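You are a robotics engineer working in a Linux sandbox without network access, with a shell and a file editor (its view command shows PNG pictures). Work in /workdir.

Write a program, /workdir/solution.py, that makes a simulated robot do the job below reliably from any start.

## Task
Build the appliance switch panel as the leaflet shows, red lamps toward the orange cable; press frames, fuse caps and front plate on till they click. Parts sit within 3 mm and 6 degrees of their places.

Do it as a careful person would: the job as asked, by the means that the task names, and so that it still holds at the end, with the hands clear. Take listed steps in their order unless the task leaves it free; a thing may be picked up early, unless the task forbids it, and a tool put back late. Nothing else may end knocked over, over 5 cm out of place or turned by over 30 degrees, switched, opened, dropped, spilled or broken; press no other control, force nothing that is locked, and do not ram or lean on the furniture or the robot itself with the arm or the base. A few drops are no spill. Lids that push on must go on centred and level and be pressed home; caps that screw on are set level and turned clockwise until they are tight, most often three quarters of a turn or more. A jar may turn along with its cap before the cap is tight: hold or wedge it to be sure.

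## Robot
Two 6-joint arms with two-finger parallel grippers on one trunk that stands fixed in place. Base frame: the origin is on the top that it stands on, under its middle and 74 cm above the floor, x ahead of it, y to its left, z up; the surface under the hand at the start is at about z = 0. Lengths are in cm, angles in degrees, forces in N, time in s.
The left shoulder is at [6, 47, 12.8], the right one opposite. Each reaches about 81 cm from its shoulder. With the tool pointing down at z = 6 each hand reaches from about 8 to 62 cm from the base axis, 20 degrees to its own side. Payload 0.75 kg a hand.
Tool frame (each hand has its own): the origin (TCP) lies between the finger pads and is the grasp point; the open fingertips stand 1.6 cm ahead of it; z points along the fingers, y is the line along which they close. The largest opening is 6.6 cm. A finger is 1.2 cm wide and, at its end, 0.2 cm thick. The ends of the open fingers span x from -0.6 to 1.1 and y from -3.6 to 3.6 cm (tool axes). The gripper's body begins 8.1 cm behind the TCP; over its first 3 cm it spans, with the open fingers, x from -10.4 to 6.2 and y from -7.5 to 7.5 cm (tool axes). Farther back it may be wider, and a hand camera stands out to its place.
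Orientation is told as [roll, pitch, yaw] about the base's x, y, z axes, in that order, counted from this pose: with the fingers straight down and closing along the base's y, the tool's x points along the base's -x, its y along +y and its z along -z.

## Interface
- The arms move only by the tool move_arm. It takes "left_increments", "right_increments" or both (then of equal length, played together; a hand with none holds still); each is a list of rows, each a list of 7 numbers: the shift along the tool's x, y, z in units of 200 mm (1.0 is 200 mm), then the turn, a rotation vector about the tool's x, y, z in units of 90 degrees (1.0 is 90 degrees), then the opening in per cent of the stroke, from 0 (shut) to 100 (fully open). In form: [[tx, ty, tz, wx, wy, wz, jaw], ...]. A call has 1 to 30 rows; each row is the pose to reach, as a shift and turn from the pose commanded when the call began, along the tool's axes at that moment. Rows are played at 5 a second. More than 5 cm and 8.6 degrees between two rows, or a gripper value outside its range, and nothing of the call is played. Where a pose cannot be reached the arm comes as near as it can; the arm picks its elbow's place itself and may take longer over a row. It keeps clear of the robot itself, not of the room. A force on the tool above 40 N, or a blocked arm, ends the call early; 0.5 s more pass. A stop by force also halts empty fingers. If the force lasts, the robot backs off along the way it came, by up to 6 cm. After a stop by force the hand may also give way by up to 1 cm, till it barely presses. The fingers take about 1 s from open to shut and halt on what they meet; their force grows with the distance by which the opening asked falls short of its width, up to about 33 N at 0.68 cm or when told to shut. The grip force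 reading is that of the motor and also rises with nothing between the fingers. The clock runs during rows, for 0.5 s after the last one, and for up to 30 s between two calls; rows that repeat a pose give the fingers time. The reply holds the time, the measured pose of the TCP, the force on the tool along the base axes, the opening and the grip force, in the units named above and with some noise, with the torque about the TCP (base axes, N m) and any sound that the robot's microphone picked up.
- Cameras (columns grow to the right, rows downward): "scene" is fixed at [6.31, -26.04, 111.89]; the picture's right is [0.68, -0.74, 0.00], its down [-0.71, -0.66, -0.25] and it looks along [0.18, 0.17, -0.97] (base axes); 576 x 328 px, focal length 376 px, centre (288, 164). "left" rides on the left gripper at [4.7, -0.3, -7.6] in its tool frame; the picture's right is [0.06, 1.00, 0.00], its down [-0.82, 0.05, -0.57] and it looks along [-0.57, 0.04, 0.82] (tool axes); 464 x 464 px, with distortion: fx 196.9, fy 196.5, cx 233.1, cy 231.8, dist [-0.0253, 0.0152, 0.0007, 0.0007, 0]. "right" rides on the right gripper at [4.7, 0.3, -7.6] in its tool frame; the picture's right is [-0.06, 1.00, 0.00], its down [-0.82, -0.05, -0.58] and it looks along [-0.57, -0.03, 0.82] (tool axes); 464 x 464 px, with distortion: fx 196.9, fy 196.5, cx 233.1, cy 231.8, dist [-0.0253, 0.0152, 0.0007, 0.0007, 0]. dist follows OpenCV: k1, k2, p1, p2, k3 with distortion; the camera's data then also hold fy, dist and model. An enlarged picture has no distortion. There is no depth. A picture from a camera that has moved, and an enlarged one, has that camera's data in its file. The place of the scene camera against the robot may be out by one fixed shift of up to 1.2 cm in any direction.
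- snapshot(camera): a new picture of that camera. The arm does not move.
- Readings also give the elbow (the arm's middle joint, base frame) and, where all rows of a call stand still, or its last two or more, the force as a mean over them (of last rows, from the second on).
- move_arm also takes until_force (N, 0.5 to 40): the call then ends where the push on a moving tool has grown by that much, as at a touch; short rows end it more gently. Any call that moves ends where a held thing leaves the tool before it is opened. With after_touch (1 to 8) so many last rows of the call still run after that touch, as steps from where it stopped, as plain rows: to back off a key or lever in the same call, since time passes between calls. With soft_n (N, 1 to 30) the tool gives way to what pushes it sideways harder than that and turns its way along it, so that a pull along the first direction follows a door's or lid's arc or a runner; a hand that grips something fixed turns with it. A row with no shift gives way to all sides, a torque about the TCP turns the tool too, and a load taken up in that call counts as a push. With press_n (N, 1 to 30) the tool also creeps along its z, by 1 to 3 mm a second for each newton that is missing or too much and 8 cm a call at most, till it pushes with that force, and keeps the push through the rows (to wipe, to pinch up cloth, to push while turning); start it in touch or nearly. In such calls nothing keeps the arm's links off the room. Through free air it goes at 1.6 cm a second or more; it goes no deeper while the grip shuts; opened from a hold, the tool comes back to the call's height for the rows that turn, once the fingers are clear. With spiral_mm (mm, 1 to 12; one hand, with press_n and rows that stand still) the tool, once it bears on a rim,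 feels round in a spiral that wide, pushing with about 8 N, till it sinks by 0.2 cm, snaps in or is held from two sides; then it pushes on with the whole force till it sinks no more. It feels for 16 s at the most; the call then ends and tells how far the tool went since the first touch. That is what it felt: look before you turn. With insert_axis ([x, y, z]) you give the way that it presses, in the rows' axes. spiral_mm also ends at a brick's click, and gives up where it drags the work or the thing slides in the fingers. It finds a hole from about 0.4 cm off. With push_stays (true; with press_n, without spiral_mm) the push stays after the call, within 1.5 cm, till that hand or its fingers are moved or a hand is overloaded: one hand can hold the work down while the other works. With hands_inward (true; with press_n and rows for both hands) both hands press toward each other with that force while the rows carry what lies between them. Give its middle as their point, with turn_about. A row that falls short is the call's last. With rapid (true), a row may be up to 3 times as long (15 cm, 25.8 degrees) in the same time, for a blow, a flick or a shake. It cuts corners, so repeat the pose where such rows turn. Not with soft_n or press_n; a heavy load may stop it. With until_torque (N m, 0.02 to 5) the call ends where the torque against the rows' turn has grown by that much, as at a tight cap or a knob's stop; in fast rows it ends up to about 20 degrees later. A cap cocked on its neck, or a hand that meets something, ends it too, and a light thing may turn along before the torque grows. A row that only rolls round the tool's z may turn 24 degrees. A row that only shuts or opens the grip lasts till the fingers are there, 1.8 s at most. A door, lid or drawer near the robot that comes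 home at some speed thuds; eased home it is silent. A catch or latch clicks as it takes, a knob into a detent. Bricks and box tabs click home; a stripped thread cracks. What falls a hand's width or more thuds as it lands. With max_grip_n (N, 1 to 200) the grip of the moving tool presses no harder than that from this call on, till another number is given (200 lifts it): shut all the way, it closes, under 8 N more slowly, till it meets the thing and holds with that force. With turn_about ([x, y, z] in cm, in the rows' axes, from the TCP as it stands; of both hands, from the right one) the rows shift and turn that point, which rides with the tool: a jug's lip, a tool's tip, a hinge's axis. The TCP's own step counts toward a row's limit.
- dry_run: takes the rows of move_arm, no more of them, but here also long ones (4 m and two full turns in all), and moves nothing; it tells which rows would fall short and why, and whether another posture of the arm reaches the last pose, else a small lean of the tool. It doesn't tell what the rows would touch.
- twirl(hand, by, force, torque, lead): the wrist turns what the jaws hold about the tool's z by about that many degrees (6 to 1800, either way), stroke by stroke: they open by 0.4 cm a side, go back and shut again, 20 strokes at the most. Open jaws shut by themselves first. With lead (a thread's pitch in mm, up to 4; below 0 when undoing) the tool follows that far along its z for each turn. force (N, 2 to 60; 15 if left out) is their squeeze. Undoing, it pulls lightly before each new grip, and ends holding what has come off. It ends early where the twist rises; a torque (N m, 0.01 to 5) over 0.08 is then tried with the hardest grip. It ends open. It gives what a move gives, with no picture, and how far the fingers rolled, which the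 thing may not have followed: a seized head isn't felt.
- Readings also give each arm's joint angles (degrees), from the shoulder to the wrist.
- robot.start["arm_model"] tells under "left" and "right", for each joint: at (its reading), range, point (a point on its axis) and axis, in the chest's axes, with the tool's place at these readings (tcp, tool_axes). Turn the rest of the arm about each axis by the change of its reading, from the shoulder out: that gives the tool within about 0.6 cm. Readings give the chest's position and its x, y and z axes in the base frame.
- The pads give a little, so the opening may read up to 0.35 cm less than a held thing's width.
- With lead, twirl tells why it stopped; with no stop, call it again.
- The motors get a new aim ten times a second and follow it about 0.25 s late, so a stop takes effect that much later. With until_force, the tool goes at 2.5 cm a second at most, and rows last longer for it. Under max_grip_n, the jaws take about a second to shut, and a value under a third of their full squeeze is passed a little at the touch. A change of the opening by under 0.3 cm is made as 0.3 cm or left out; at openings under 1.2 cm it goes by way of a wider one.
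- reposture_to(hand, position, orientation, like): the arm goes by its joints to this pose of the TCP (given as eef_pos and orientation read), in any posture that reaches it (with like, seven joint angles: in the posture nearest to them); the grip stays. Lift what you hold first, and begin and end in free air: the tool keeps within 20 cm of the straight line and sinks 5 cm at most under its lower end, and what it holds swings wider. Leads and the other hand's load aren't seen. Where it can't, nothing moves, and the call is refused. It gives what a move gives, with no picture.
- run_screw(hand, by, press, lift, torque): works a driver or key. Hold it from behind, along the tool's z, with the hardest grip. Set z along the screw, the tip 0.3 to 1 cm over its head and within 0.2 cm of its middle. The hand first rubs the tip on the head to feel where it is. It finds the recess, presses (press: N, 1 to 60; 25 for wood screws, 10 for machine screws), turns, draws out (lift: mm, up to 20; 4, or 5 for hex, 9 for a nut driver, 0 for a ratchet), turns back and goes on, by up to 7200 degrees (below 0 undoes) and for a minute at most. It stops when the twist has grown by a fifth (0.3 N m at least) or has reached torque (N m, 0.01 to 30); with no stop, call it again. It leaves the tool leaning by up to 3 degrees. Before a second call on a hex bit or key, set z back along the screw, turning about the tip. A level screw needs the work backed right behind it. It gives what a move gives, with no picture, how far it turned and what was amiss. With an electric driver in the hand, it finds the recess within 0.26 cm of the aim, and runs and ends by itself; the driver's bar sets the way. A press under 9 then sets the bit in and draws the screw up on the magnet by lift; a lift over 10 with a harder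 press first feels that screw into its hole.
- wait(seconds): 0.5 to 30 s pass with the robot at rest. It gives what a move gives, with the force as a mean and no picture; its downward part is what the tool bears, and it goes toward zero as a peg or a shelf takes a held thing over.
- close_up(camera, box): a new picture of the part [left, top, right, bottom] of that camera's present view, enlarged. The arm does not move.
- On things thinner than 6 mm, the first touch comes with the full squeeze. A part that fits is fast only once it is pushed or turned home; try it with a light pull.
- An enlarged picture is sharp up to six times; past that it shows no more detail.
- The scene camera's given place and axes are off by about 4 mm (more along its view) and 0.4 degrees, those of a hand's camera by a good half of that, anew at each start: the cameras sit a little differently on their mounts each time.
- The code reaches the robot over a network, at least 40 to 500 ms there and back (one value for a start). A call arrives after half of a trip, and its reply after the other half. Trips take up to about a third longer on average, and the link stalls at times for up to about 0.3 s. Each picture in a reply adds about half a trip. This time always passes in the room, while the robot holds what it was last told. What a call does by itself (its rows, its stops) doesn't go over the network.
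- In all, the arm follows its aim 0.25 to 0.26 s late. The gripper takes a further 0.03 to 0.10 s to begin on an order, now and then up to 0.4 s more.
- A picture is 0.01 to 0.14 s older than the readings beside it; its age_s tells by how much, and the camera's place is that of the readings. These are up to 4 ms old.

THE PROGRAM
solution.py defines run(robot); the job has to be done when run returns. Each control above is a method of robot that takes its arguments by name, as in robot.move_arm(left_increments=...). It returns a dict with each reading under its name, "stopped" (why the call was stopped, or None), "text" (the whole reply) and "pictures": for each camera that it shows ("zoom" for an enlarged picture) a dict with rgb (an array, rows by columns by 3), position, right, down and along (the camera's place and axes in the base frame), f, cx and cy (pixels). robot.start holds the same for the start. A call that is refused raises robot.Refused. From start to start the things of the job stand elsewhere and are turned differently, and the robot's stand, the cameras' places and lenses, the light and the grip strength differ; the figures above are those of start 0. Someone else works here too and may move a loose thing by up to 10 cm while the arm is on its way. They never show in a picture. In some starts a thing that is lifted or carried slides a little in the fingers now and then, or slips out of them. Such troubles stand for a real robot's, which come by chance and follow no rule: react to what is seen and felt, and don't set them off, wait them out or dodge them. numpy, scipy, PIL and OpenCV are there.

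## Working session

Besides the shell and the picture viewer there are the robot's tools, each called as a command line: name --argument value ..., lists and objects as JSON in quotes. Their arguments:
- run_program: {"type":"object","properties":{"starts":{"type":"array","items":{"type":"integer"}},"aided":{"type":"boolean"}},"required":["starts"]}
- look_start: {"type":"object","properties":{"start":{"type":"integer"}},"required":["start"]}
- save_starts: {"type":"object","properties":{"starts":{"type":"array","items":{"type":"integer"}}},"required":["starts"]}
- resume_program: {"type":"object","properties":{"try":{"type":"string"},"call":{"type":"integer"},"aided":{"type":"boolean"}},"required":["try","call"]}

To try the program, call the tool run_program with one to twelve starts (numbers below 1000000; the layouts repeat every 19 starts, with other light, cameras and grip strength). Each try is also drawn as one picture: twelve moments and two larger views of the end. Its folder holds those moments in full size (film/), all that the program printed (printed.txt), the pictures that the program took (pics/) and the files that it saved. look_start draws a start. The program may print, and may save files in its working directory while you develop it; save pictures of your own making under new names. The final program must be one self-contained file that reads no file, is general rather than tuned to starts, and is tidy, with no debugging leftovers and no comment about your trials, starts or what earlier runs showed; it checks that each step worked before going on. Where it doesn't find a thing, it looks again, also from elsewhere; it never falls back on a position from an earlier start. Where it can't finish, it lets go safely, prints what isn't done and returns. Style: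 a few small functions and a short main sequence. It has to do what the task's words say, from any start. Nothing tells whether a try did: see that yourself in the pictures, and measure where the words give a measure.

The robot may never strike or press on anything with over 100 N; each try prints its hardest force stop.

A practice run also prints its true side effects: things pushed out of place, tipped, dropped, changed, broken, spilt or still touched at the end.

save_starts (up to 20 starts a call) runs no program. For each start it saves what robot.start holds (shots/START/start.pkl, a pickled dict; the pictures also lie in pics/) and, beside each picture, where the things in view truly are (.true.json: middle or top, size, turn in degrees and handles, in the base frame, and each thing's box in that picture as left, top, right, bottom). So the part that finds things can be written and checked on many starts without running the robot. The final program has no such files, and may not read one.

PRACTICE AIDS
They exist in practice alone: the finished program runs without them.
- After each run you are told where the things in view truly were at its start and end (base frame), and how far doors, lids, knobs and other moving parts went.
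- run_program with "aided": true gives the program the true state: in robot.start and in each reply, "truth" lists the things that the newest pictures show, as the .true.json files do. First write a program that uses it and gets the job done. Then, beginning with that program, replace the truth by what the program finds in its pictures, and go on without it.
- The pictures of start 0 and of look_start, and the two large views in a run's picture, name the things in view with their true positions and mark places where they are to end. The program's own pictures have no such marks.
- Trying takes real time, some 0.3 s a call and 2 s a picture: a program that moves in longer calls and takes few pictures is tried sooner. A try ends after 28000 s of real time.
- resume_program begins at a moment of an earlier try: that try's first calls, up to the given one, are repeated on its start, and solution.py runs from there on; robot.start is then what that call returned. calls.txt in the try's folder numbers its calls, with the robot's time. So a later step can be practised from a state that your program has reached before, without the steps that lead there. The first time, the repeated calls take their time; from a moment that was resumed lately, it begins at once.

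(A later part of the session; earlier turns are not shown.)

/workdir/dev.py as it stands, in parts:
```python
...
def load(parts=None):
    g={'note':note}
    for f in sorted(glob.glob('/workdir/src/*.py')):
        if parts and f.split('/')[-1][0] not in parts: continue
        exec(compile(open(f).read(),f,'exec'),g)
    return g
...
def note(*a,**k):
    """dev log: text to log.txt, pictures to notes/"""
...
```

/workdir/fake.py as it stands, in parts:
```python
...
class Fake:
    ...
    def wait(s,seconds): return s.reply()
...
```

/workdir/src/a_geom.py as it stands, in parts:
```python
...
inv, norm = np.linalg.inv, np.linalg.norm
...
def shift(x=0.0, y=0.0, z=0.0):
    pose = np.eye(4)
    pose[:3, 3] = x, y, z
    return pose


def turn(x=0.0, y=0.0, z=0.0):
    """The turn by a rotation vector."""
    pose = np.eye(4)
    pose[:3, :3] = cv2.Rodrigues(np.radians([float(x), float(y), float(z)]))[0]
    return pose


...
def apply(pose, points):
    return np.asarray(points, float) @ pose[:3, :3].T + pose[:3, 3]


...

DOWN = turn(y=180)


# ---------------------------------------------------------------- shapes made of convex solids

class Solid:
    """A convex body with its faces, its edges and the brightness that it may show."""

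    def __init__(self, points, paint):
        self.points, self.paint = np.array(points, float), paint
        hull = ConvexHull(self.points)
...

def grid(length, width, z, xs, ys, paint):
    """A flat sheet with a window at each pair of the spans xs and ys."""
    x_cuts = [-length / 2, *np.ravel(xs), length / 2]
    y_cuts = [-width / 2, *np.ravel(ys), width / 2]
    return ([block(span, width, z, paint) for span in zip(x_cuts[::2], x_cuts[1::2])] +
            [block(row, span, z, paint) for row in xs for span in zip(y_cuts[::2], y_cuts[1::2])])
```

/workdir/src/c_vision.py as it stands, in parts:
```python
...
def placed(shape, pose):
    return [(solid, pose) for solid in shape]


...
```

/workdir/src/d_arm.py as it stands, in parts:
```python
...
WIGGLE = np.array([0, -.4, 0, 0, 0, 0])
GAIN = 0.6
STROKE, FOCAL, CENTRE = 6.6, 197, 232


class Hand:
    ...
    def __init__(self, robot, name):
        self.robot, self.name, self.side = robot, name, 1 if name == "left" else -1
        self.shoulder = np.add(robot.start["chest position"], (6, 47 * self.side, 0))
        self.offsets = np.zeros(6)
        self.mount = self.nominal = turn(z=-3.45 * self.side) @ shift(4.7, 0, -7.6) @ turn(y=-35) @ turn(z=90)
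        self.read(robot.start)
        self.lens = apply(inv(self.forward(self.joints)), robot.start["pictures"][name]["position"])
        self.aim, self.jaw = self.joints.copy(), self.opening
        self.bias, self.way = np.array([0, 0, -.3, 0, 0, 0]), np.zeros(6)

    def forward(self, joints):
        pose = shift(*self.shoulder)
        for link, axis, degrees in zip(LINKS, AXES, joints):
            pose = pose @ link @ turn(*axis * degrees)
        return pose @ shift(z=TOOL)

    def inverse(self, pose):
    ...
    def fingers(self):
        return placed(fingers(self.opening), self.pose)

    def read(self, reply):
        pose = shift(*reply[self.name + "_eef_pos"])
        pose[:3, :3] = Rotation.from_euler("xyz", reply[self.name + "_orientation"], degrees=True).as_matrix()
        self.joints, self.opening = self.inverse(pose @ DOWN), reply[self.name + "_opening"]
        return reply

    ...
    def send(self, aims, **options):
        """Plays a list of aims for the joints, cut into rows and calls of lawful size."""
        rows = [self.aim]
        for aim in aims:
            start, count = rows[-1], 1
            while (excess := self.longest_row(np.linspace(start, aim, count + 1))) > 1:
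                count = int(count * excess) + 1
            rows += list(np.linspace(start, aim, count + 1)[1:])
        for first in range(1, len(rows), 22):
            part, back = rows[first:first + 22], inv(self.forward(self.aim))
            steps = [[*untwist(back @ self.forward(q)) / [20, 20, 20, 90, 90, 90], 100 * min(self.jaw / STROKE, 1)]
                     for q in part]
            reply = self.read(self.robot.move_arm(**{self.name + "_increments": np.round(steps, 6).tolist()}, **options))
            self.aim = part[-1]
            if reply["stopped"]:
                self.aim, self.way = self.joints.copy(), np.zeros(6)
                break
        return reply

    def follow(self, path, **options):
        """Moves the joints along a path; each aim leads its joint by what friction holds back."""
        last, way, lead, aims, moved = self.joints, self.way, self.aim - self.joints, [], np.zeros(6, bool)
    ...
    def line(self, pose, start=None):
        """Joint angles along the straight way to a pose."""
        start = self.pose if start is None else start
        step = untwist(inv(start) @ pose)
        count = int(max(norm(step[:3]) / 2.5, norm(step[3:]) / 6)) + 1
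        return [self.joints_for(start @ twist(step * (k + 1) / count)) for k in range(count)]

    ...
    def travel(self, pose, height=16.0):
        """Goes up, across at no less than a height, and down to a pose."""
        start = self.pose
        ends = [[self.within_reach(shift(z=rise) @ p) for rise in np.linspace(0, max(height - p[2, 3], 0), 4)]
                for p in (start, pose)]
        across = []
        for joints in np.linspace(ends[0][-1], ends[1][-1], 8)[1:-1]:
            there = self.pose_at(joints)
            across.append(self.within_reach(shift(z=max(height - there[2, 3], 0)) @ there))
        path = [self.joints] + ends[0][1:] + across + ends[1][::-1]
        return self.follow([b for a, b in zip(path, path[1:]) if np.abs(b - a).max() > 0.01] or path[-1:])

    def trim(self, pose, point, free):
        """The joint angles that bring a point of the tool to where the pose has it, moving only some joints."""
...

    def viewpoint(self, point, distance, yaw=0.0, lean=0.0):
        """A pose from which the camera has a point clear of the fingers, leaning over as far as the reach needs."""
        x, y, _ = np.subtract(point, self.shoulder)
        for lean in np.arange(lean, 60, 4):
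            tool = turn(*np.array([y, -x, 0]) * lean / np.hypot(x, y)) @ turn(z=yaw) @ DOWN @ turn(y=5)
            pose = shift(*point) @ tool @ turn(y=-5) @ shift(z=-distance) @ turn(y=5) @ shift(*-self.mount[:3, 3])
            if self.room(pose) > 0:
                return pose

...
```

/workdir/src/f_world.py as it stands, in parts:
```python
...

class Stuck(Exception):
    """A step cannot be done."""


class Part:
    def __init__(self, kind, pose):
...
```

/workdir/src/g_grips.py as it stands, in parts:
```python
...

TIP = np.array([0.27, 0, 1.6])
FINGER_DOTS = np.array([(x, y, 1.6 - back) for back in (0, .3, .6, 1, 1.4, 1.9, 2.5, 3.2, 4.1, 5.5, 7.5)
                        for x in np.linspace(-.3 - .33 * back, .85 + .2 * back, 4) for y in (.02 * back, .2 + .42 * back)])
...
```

View /workdir/pics/m.png

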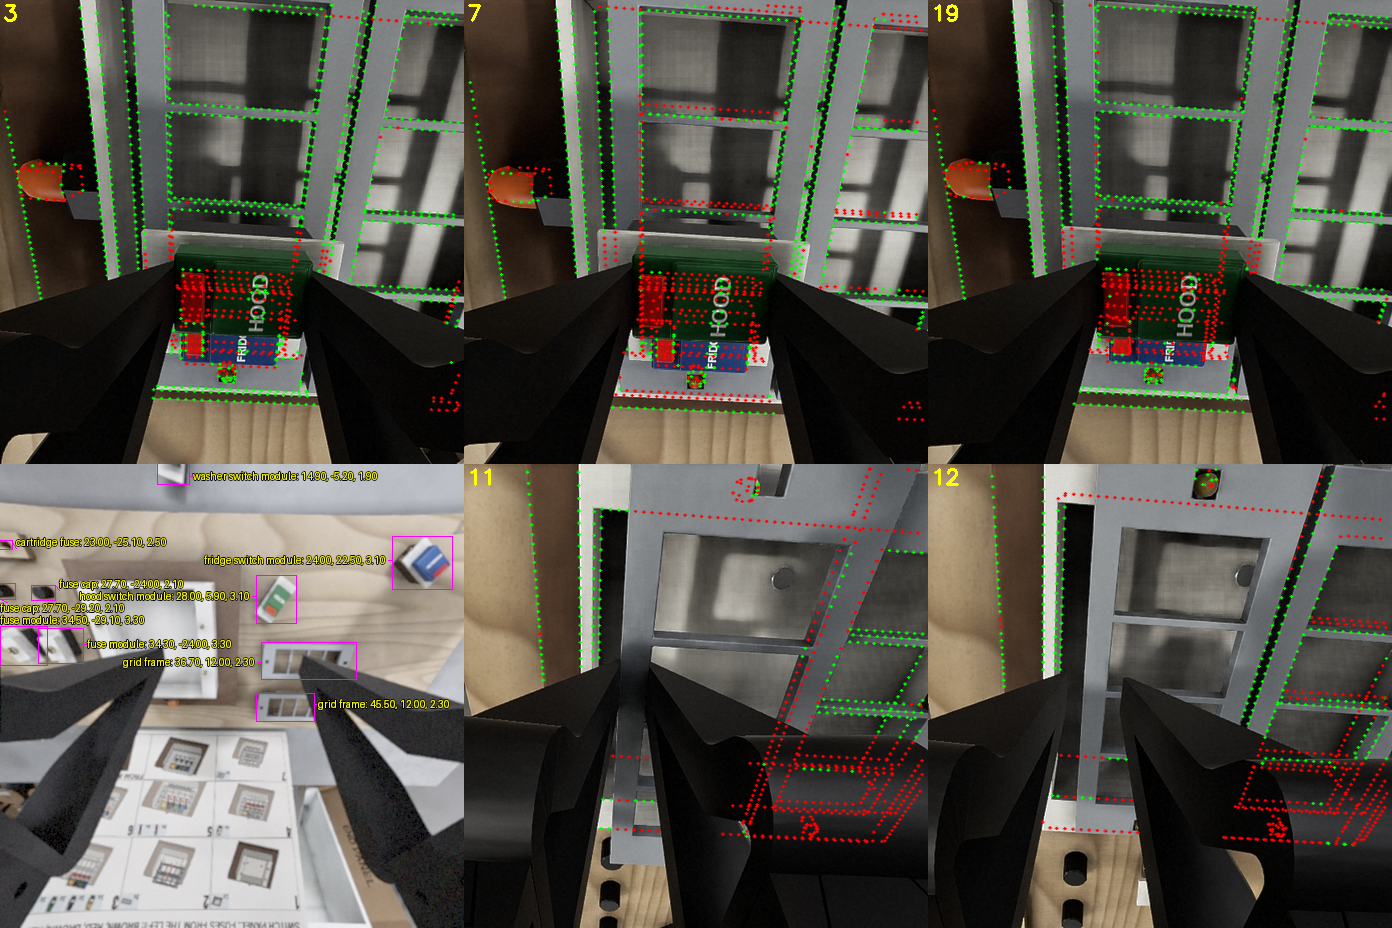

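```bash
cd /workdir && python3 - <<'E'
import re
def sub(f,a,b,n=1):
    s=open(f).read(); assert s.count(a)>=1,(f,a); open(f,'w').write(s.replace(a,b) if n==0 else s.replace(a,b,n))
# geometry helper
sub('src/a_geom.py','''def grid(length''','''def moved(shape, pose):
    return [Solid(apply(pose, solid.points), solid.paint) for solid in shape]


def grid(length''')
sub('src/a_geom.py','''DOWN = turn(y=180)
''','''DOWN = turn(y=180)


class Mishap(Exception):
    """A try went wrong and may be made again."""


class Stuck(Exception):
    """A step cannot be done."""
''')
sub('src/f_world.py','''class Stuck(Exception):
    """A step cannot be done."""


''','')
open('src/b_models.py','a').write('''

def knuckles(opening):
    """What the gripper hides of a hand's picture behind its fingers."""
    return [Solid([(x, side * (opening / 2 + y), z) for low, inner, z in ((-1.67, .43, -2.5), (-2.9, .77, -6))
                   for x in (low, 1.7) for y in (inner, 9)], "finger") for side in (-1, 1)]


TIP = np.array([0.27, 0, 1.6])
''')
sub('src/g_grips.py','TIP = np.array([0.27, 0, 1.6])\n','')
sub('src/d_arm.py','placed(fingers(self.opening), self.pose)','placed(fingers(self.opening) + knuckles(self.opening), self.pose)')
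sub('src/d_arm.py','''        self.aim, self.jaw = self.joints.copy(), self.opening
''','''        self.aim, self.jaw, self.load = self.joints.copy(), self.opening, None
''')
sub('src/d_arm.py','''                self.aim, self.way = self.joints.copy(), np.zeros(6)
                break
        return reply
''','''                self.aim, self.way = self.joints.copy(), np.zeros(6)
                break
        if self.load and self.opening < self.load.grip.width - 0.45:
            raise Mishap("it slipped out of the fingers")
        return reply
''')
sub('src/d_arm.py','''        return self.follow([b for a, b in zip(path, path[1:]) if np.abs(b - a).max() > 0.01] or path[-1:])
''','''        if self.follow([b for a, b in zip(path, path[1:]) if np.abs(b - a).max() > 0.01] or path[-1:])["stopped"]:
            raise Mishap("the arm was stopped on its way")

    def rise(self, height):
        self.follow(self.line(shift(z=height) @ self.pose))
''')
sub('src/d_arm.py','''    def viewpoint(self''','''    def miss(self, pose, point=TIP):
        """How far a point of the tool is from where a pose has it."""
        return apply(self.pose, point) - apply(pose, point)

    def settle(self, pose, point=TIP, within=0.1, tries=4):
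        """Goes straight to a pose and trims until a point of the tool is there."""
        self.follow(self.line(pose))
        for _ in range(tries):
            miss = self.miss(pose, point)
            if norm(miss[:2]) < within and abs(miss[2]) < within + 0.05:
                break
            self.follow([self.trim(pose, point, FINE_JOINTS if norm(miss) < 0.35 else list(range(6)))])

    def set_jaw(self, opening):
        self.jaw = opening
        self.send([self.aim] * 5)

    def feel_in(self, radius):
        """Feels round for a hole below with a light push, then lets the push off."""
        down = self.forward(self.aim)[:3, :3].T @ [0, 0, -1]
        self.send([self.aim] * 5, press_n=6, spiral_mm=10 * radius, insert_axis=down.round(4).tolist())
        self.aim = self.joints + self.bias

    def renew_aim(self):
        """Makes the commanded pose known again after a call in which the arm sought its own way."""
        pose = self.forward(self.aim)
        angles = Rotation.from_matrix((pose @ inv(DOWN))[:3, :3]).as_euler("xyz", degrees=True)
        like = self.robot.wait(seconds=0.5)[self.name + "_joint angles"]
        self.read(self.robot.reposture_to(hand=self.name, position=pose[:3, 3].round(3).tolist(),
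                                          orientation=angles.round(3).tolist(), like=like))

    def press(self):
        """Pushes down harder step by step until something clicks; says whether it did."""
        start = self.forward(self.aim)
        inward = (self.shoulder - start[:3, 3]) * [1, 1, 0]
        for depth in np.arange(0.4, 4.5, 0.4):
            reply = self.send([self.inverse(shift(*depth * (0.15 * inward / norm(inward) - [0, 0, 1])) @ start)] * 2)
            note("   press", depth, self.pose[:3, 3], np.array(reply[self.name + "_contact_force"]), "heard" in reply["text"])
            if "snap" in reply["text"] or reply["stopped"]:
                break
        self.send([self.inverse(shift(z=0.3) @ start)])
        return "snap" in reply["text"]

    def viewpoint(self''')
sub('src/d_arm.py','GAIN = 0.6\n','GAIN = 0.6\nFINE_JOINTS = [1, 3, 4, 5]\n')
E
cat mont.py; sed -n 1,60p truth_all.txt | cut -c1-160
```

```text
import sys, cv2, numpy as np
def mont(files, out, cols=3, scale=1.0, label=True):
    ims=[]
    for f in files:
        im=cv2.imread(f) if isinstance(f,str) else f
        im=cv2.resize(im,None,fx=scale,fy=scale,interpolation=cv2.INTER_CUBIC if scale>1 else cv2.INTER_AREA)
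        if label and isinstance(f,str): cv2.putText(im,f.split('/')[-1][:-4],(3,14),cv2.FONT_HERSHEY_SIMPLEX,0.5,(0,255,255),1)
        ims.append(im)
    h=max(i.shape[0] for i in ims); w=max(i.shape[1] for i in ims)
    rows=(len(ims)+cols-1)//cols
    M=np.zeros((rows*h,cols*w,3),np.uint8)
    for k,i in enumerate(ims):
        r,c=divmod(k,cols); M[r*h:r*h+i.shape[0],c*w:c*w+i.shape[1]]=i
    cv2.imwrite(out,M)
if __name__=='__main__':
    mont(sys.argv[4:],sys.argv[1],int(sys.argv[2]),float(sys.argv[3]))
== start 0 [28.83, 0.5, 23.11] [29.37, -35.59, 27.05] [  6.31 -26.04 111.89] 375.5 196.9 196.9 [6.0, 47.0, -4.8] [0.0, 0.01, 12.8]
    cartridge fuse [23.0, -35.9, 2.5] [0.6, 0.6, 2.5] -90.0 0 [1.2, 3.7] 
    cartridge fuse [23.0, -32.3, 2.5] [0.6, 0.6, 2.5] -90.0 0 [1.2, 3.7] 
    cartridge fuse [23.0, -28.7, 2.5] [0.6, 0.6, 2.5] -90.0 0 [1.2, 3.7] 
    cartridge fuse [23.0, -25.1, 2.5] [0.6, 0.6, 2.5] -90.0 0 [1.2, 3.7] 
    fridge switch module [24.0, 22.5, 3.1] [2.5, 5.0, 3.7] -33.0 0 [1.2, 4.9] 
    fuse cap [27.7, -29.2, 2.1] [1.6, 1.6, 1.7] -90.0 0 [1.2, 2.9] 
    fuse cap [27.7, -24.0, 2.1] [1.6, 1.6, 1.7] -90.0 0 [1.2, 2.9] 
    fuse module [31.2, -49.8, 3.3] [2.5, 5.0, 4.1] -121.0 0 [1.2, 5.3] 
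    fuse module [34.3, -24.0, 3.3] [2.5, 5.0, 4.1] -86.0 0 [1.2, 5.3] 
    fuse module [34.5, -29.1, 3.3] [2.5, 5.0, 4.1] -72.0 0 [1.2, 5.3] 
    fuse module [47.5, -32.2, 3.3] [2.5, 5.0, 4.1] 90.0 0 [1.2, 5.3] 
    grid frame [36.7, 12.0, 2.3] [13.4, 5.7, 0.6] -90.0 0 [2.0, 2.6] 
    grid frame [45.5, 12.0, 2.3] [13.4, 5.7, 0.6] -90.0 0 [2.0, 2.6] 
    hob switch module [21.6, 33.1, 3.1] [2.5, 5.0, 3.7] 55.0 0 [1.2, 4.9] 
    hood switch module [28.0, 5.9, 3.1] [2.5, 5.0, 3.7] -122.0 0 [1.2, 4.9] 
    washer switch module [14.9, -5.2, 1.9] [2.5, 5.0, 3.7] 76.0 0 [0.0, 3.7] 
== start 1 [34.46, 7.41, 23.13] [39.68, -27.79, 23.27] [ -1.51  12.6  115.49] 448.5 196.9 196.9 [6.0, 47.0, -4.8] [0.02, 0.02, 12.81]
    cartridge fuse [23.0, -15.1, 2.5] [0.6, 0.6, 2.5] -90.0 0 [1.2, 3.7] 
    fridge switch module [14.1, -5.8, 1.9] [2.5, 5.0, 3.7] 131.0 0 [0.0, 3.7] 
    front plate [45.5, -32.5, 3.9] [14.6, 14.6, 1.3] -90.0 0 [3.2, 4.5] 
    fuse cap [27.7, -29.6, 2.1] [1.6, 1.6, 1.7] -90.0 0 [1.2, 2.9] 
    fuse cap [27.7, -24.4, 2.1] [1.6, 1.6, 1.7] -90.0 0 [1.2, 2.9] 
    fuse cap [27.7, -19.2, 2.1] [1.6, 1.6, 1.7] -90.0 0 [1.2, 2.9] 
    fuse cap [27.7, -14.0, 2.1] [1.6, 1.6, 1.7] -90.0 0 [1.2, 2.9] 
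    fuse module [33.5, -36.6, 3.3] [2.5, 5.0, 4.1] -65.0 0 [1.2, 5.3] 
    fuse module [33.6, -25.5, 3.3] [2.5, 5.0, 4.1] -49.0 0 [1.2, 5.3] 
    fuse module [34.3, -14.0, 3.3] [2.5, 5.0, 4.1] -86.0 0 [1.2, 5.3] 
    fuse module [44.0, -22.5, 3.3] [2.5, 5.0, 4.1] 93.0 0 [1.2, 5.3] 
    grid frame [36.7, 22.0, 2.3] [13.4, 5.7, 0.6] -90.0 0 [2.0, 2.6] 
    grid frame [45.5, 22.0, 2.3] [13.4, 5.7, 0.6] -90.0 0 [2.0, 2.6] 
    hood switch module [24.8, 28.1, 3.1] [2.5, 5.0, 3.7] -105.0 0 [1.2, 4.9] 
    switch box [34.5, 1.0, 4.3] [21.0, 21.0, 6.3] -90.0 0 [1.2, 7.5] 
    washer switch module [22.9, 17.2, 3.1] [2.5, 5.0, 3.7] -27.0 0 [1.2, 4.9] 
== start 2 [34.34, 7.98, 23.19] [31.63, -15.55, 23.23] [  4.76 -91.62  43.57] 450.6 196.9 196.9 [6.0, 47.0, -4.8] [-0.0, 0.01, 12.79]
    cartridge fuse [23.0, -25.9, 2.5] [0.6, 0.6, 2.5] -90.0 0 [1.2, 3.7] 
    cartridge fuse [23.0, -22.3, 2.5] [0.6, 0.6, 2.5] -90.0 0 [1.2, 3.7] 
    cartridge fuse [23.0, -18.7, 2.5] [0.6, 0.6, 2.5] -90.0 0 [1.2, 3.7] 
    cartridge fuse [23.0, -15.1, 2.5] [0.6, 0.6, 2.5] -90.0 0 [1.2, 3.7] 
    fridge switch module [16.4, 15.3, 1.9] [2.5, 5.0, 3.7] 75.0 0 [0.0, 3.7] 
    fuse cap [27.7, -24.4, 2.1] [1.6, 1.6, 1.7] -90.0 0 [1.2, 2.9] 
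    fuse cap [27.7, -19.2, 2.1] [1.6, 1.6, 1.7] -90.0 0 [1.2, 2.9] 
    fuse cap [27.7, -14.0, 2.1] [1.6, 1.6, 1.7] -90.0 0 [1.2, 2.9] 
    fuse module [30.6, -39.3, 3.3] [2.5, 5.0, 4.1] 77.0 0 [1.2, 5.3] 
    fuse module [34.7, -32.3, 3.3] [2.5, 5.0, 4.1] -171.0 0 [1.2, 5.3] 
    fuse module [37.1, -22.0, 3.3] [2.5, 5.0, 4.1] 102.0 0 [1.2, 5.3] 
    fuse module [45.9, -21.7, 3.3] [2.5, 5.0, 4.1] 72.0 0 [1.2, 5.3] 
    grid frame [36.7, 22.0, 2.3] [13.4, 5.7, 0.6] -90.0 0 [2.0, 2.6] 
    grid frame [45.5, 22.0, 2.3] [13.4, 5.7, 0.6] -90.0 0 [2.0, 2.6] 
    hob switch module [27.5, 22.8, 3.1] [2.5, 5.0, 3.7] -77.0 0 [1.2, 4.9] 
    washer switch module [26.9, 36.7, 3.1] [2.5, 5.0, 3.7] -77.0 0 [1.2, 4.9] 
== start 3 [34.27, 8.12, 23.14] [31.75, -15.43, 28.29] [-35.95 -64.2   54.57] 450.6 196.9 196.9 [6.0, 47.0, -4.8] [0.01, -0.01, 12.8]
    cartridge fuse [23.0, -25.9, 2.5] [0.6, 0.6, 2.5] -90.0 0 [1.2, 3.7] 
    cartridge fuse [23.0, -22.3, 2.5] [0.6, 0.6, 2.5] -90.0 0 [1.2, 3.7] 
    cartridge fuse [23.0, -18.7, 2.5] [0.6, 0.6, 2.5] -90.0 0 [1.2, 3.7] 
    cartridge fuse [23.0, -15.1, 2.5] [0.6, 0.6, 2.5] -90.0 0 [1.2, 3.7] 
    fridge switch module [20.2, 12.9, 3.1] [2.5, 5.0, 3.7] 158.0 0 [1.2, 4.9] 
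    fuse cap [27.7, -19.2, 2.1] [1.6, 1.6, 1.7] -90.0 0 [1.2, 2.9] 
    fuse cap [27.7, -14.0, 2.1] [1.6, 1.6, 1.7] -90.0 0 [1.2, 2.9] 
    fuse module [31.1, -40.3, 3.3] [2.5, 5.0, 4.1] 50.0 0 [1.2, 5.3] 
```

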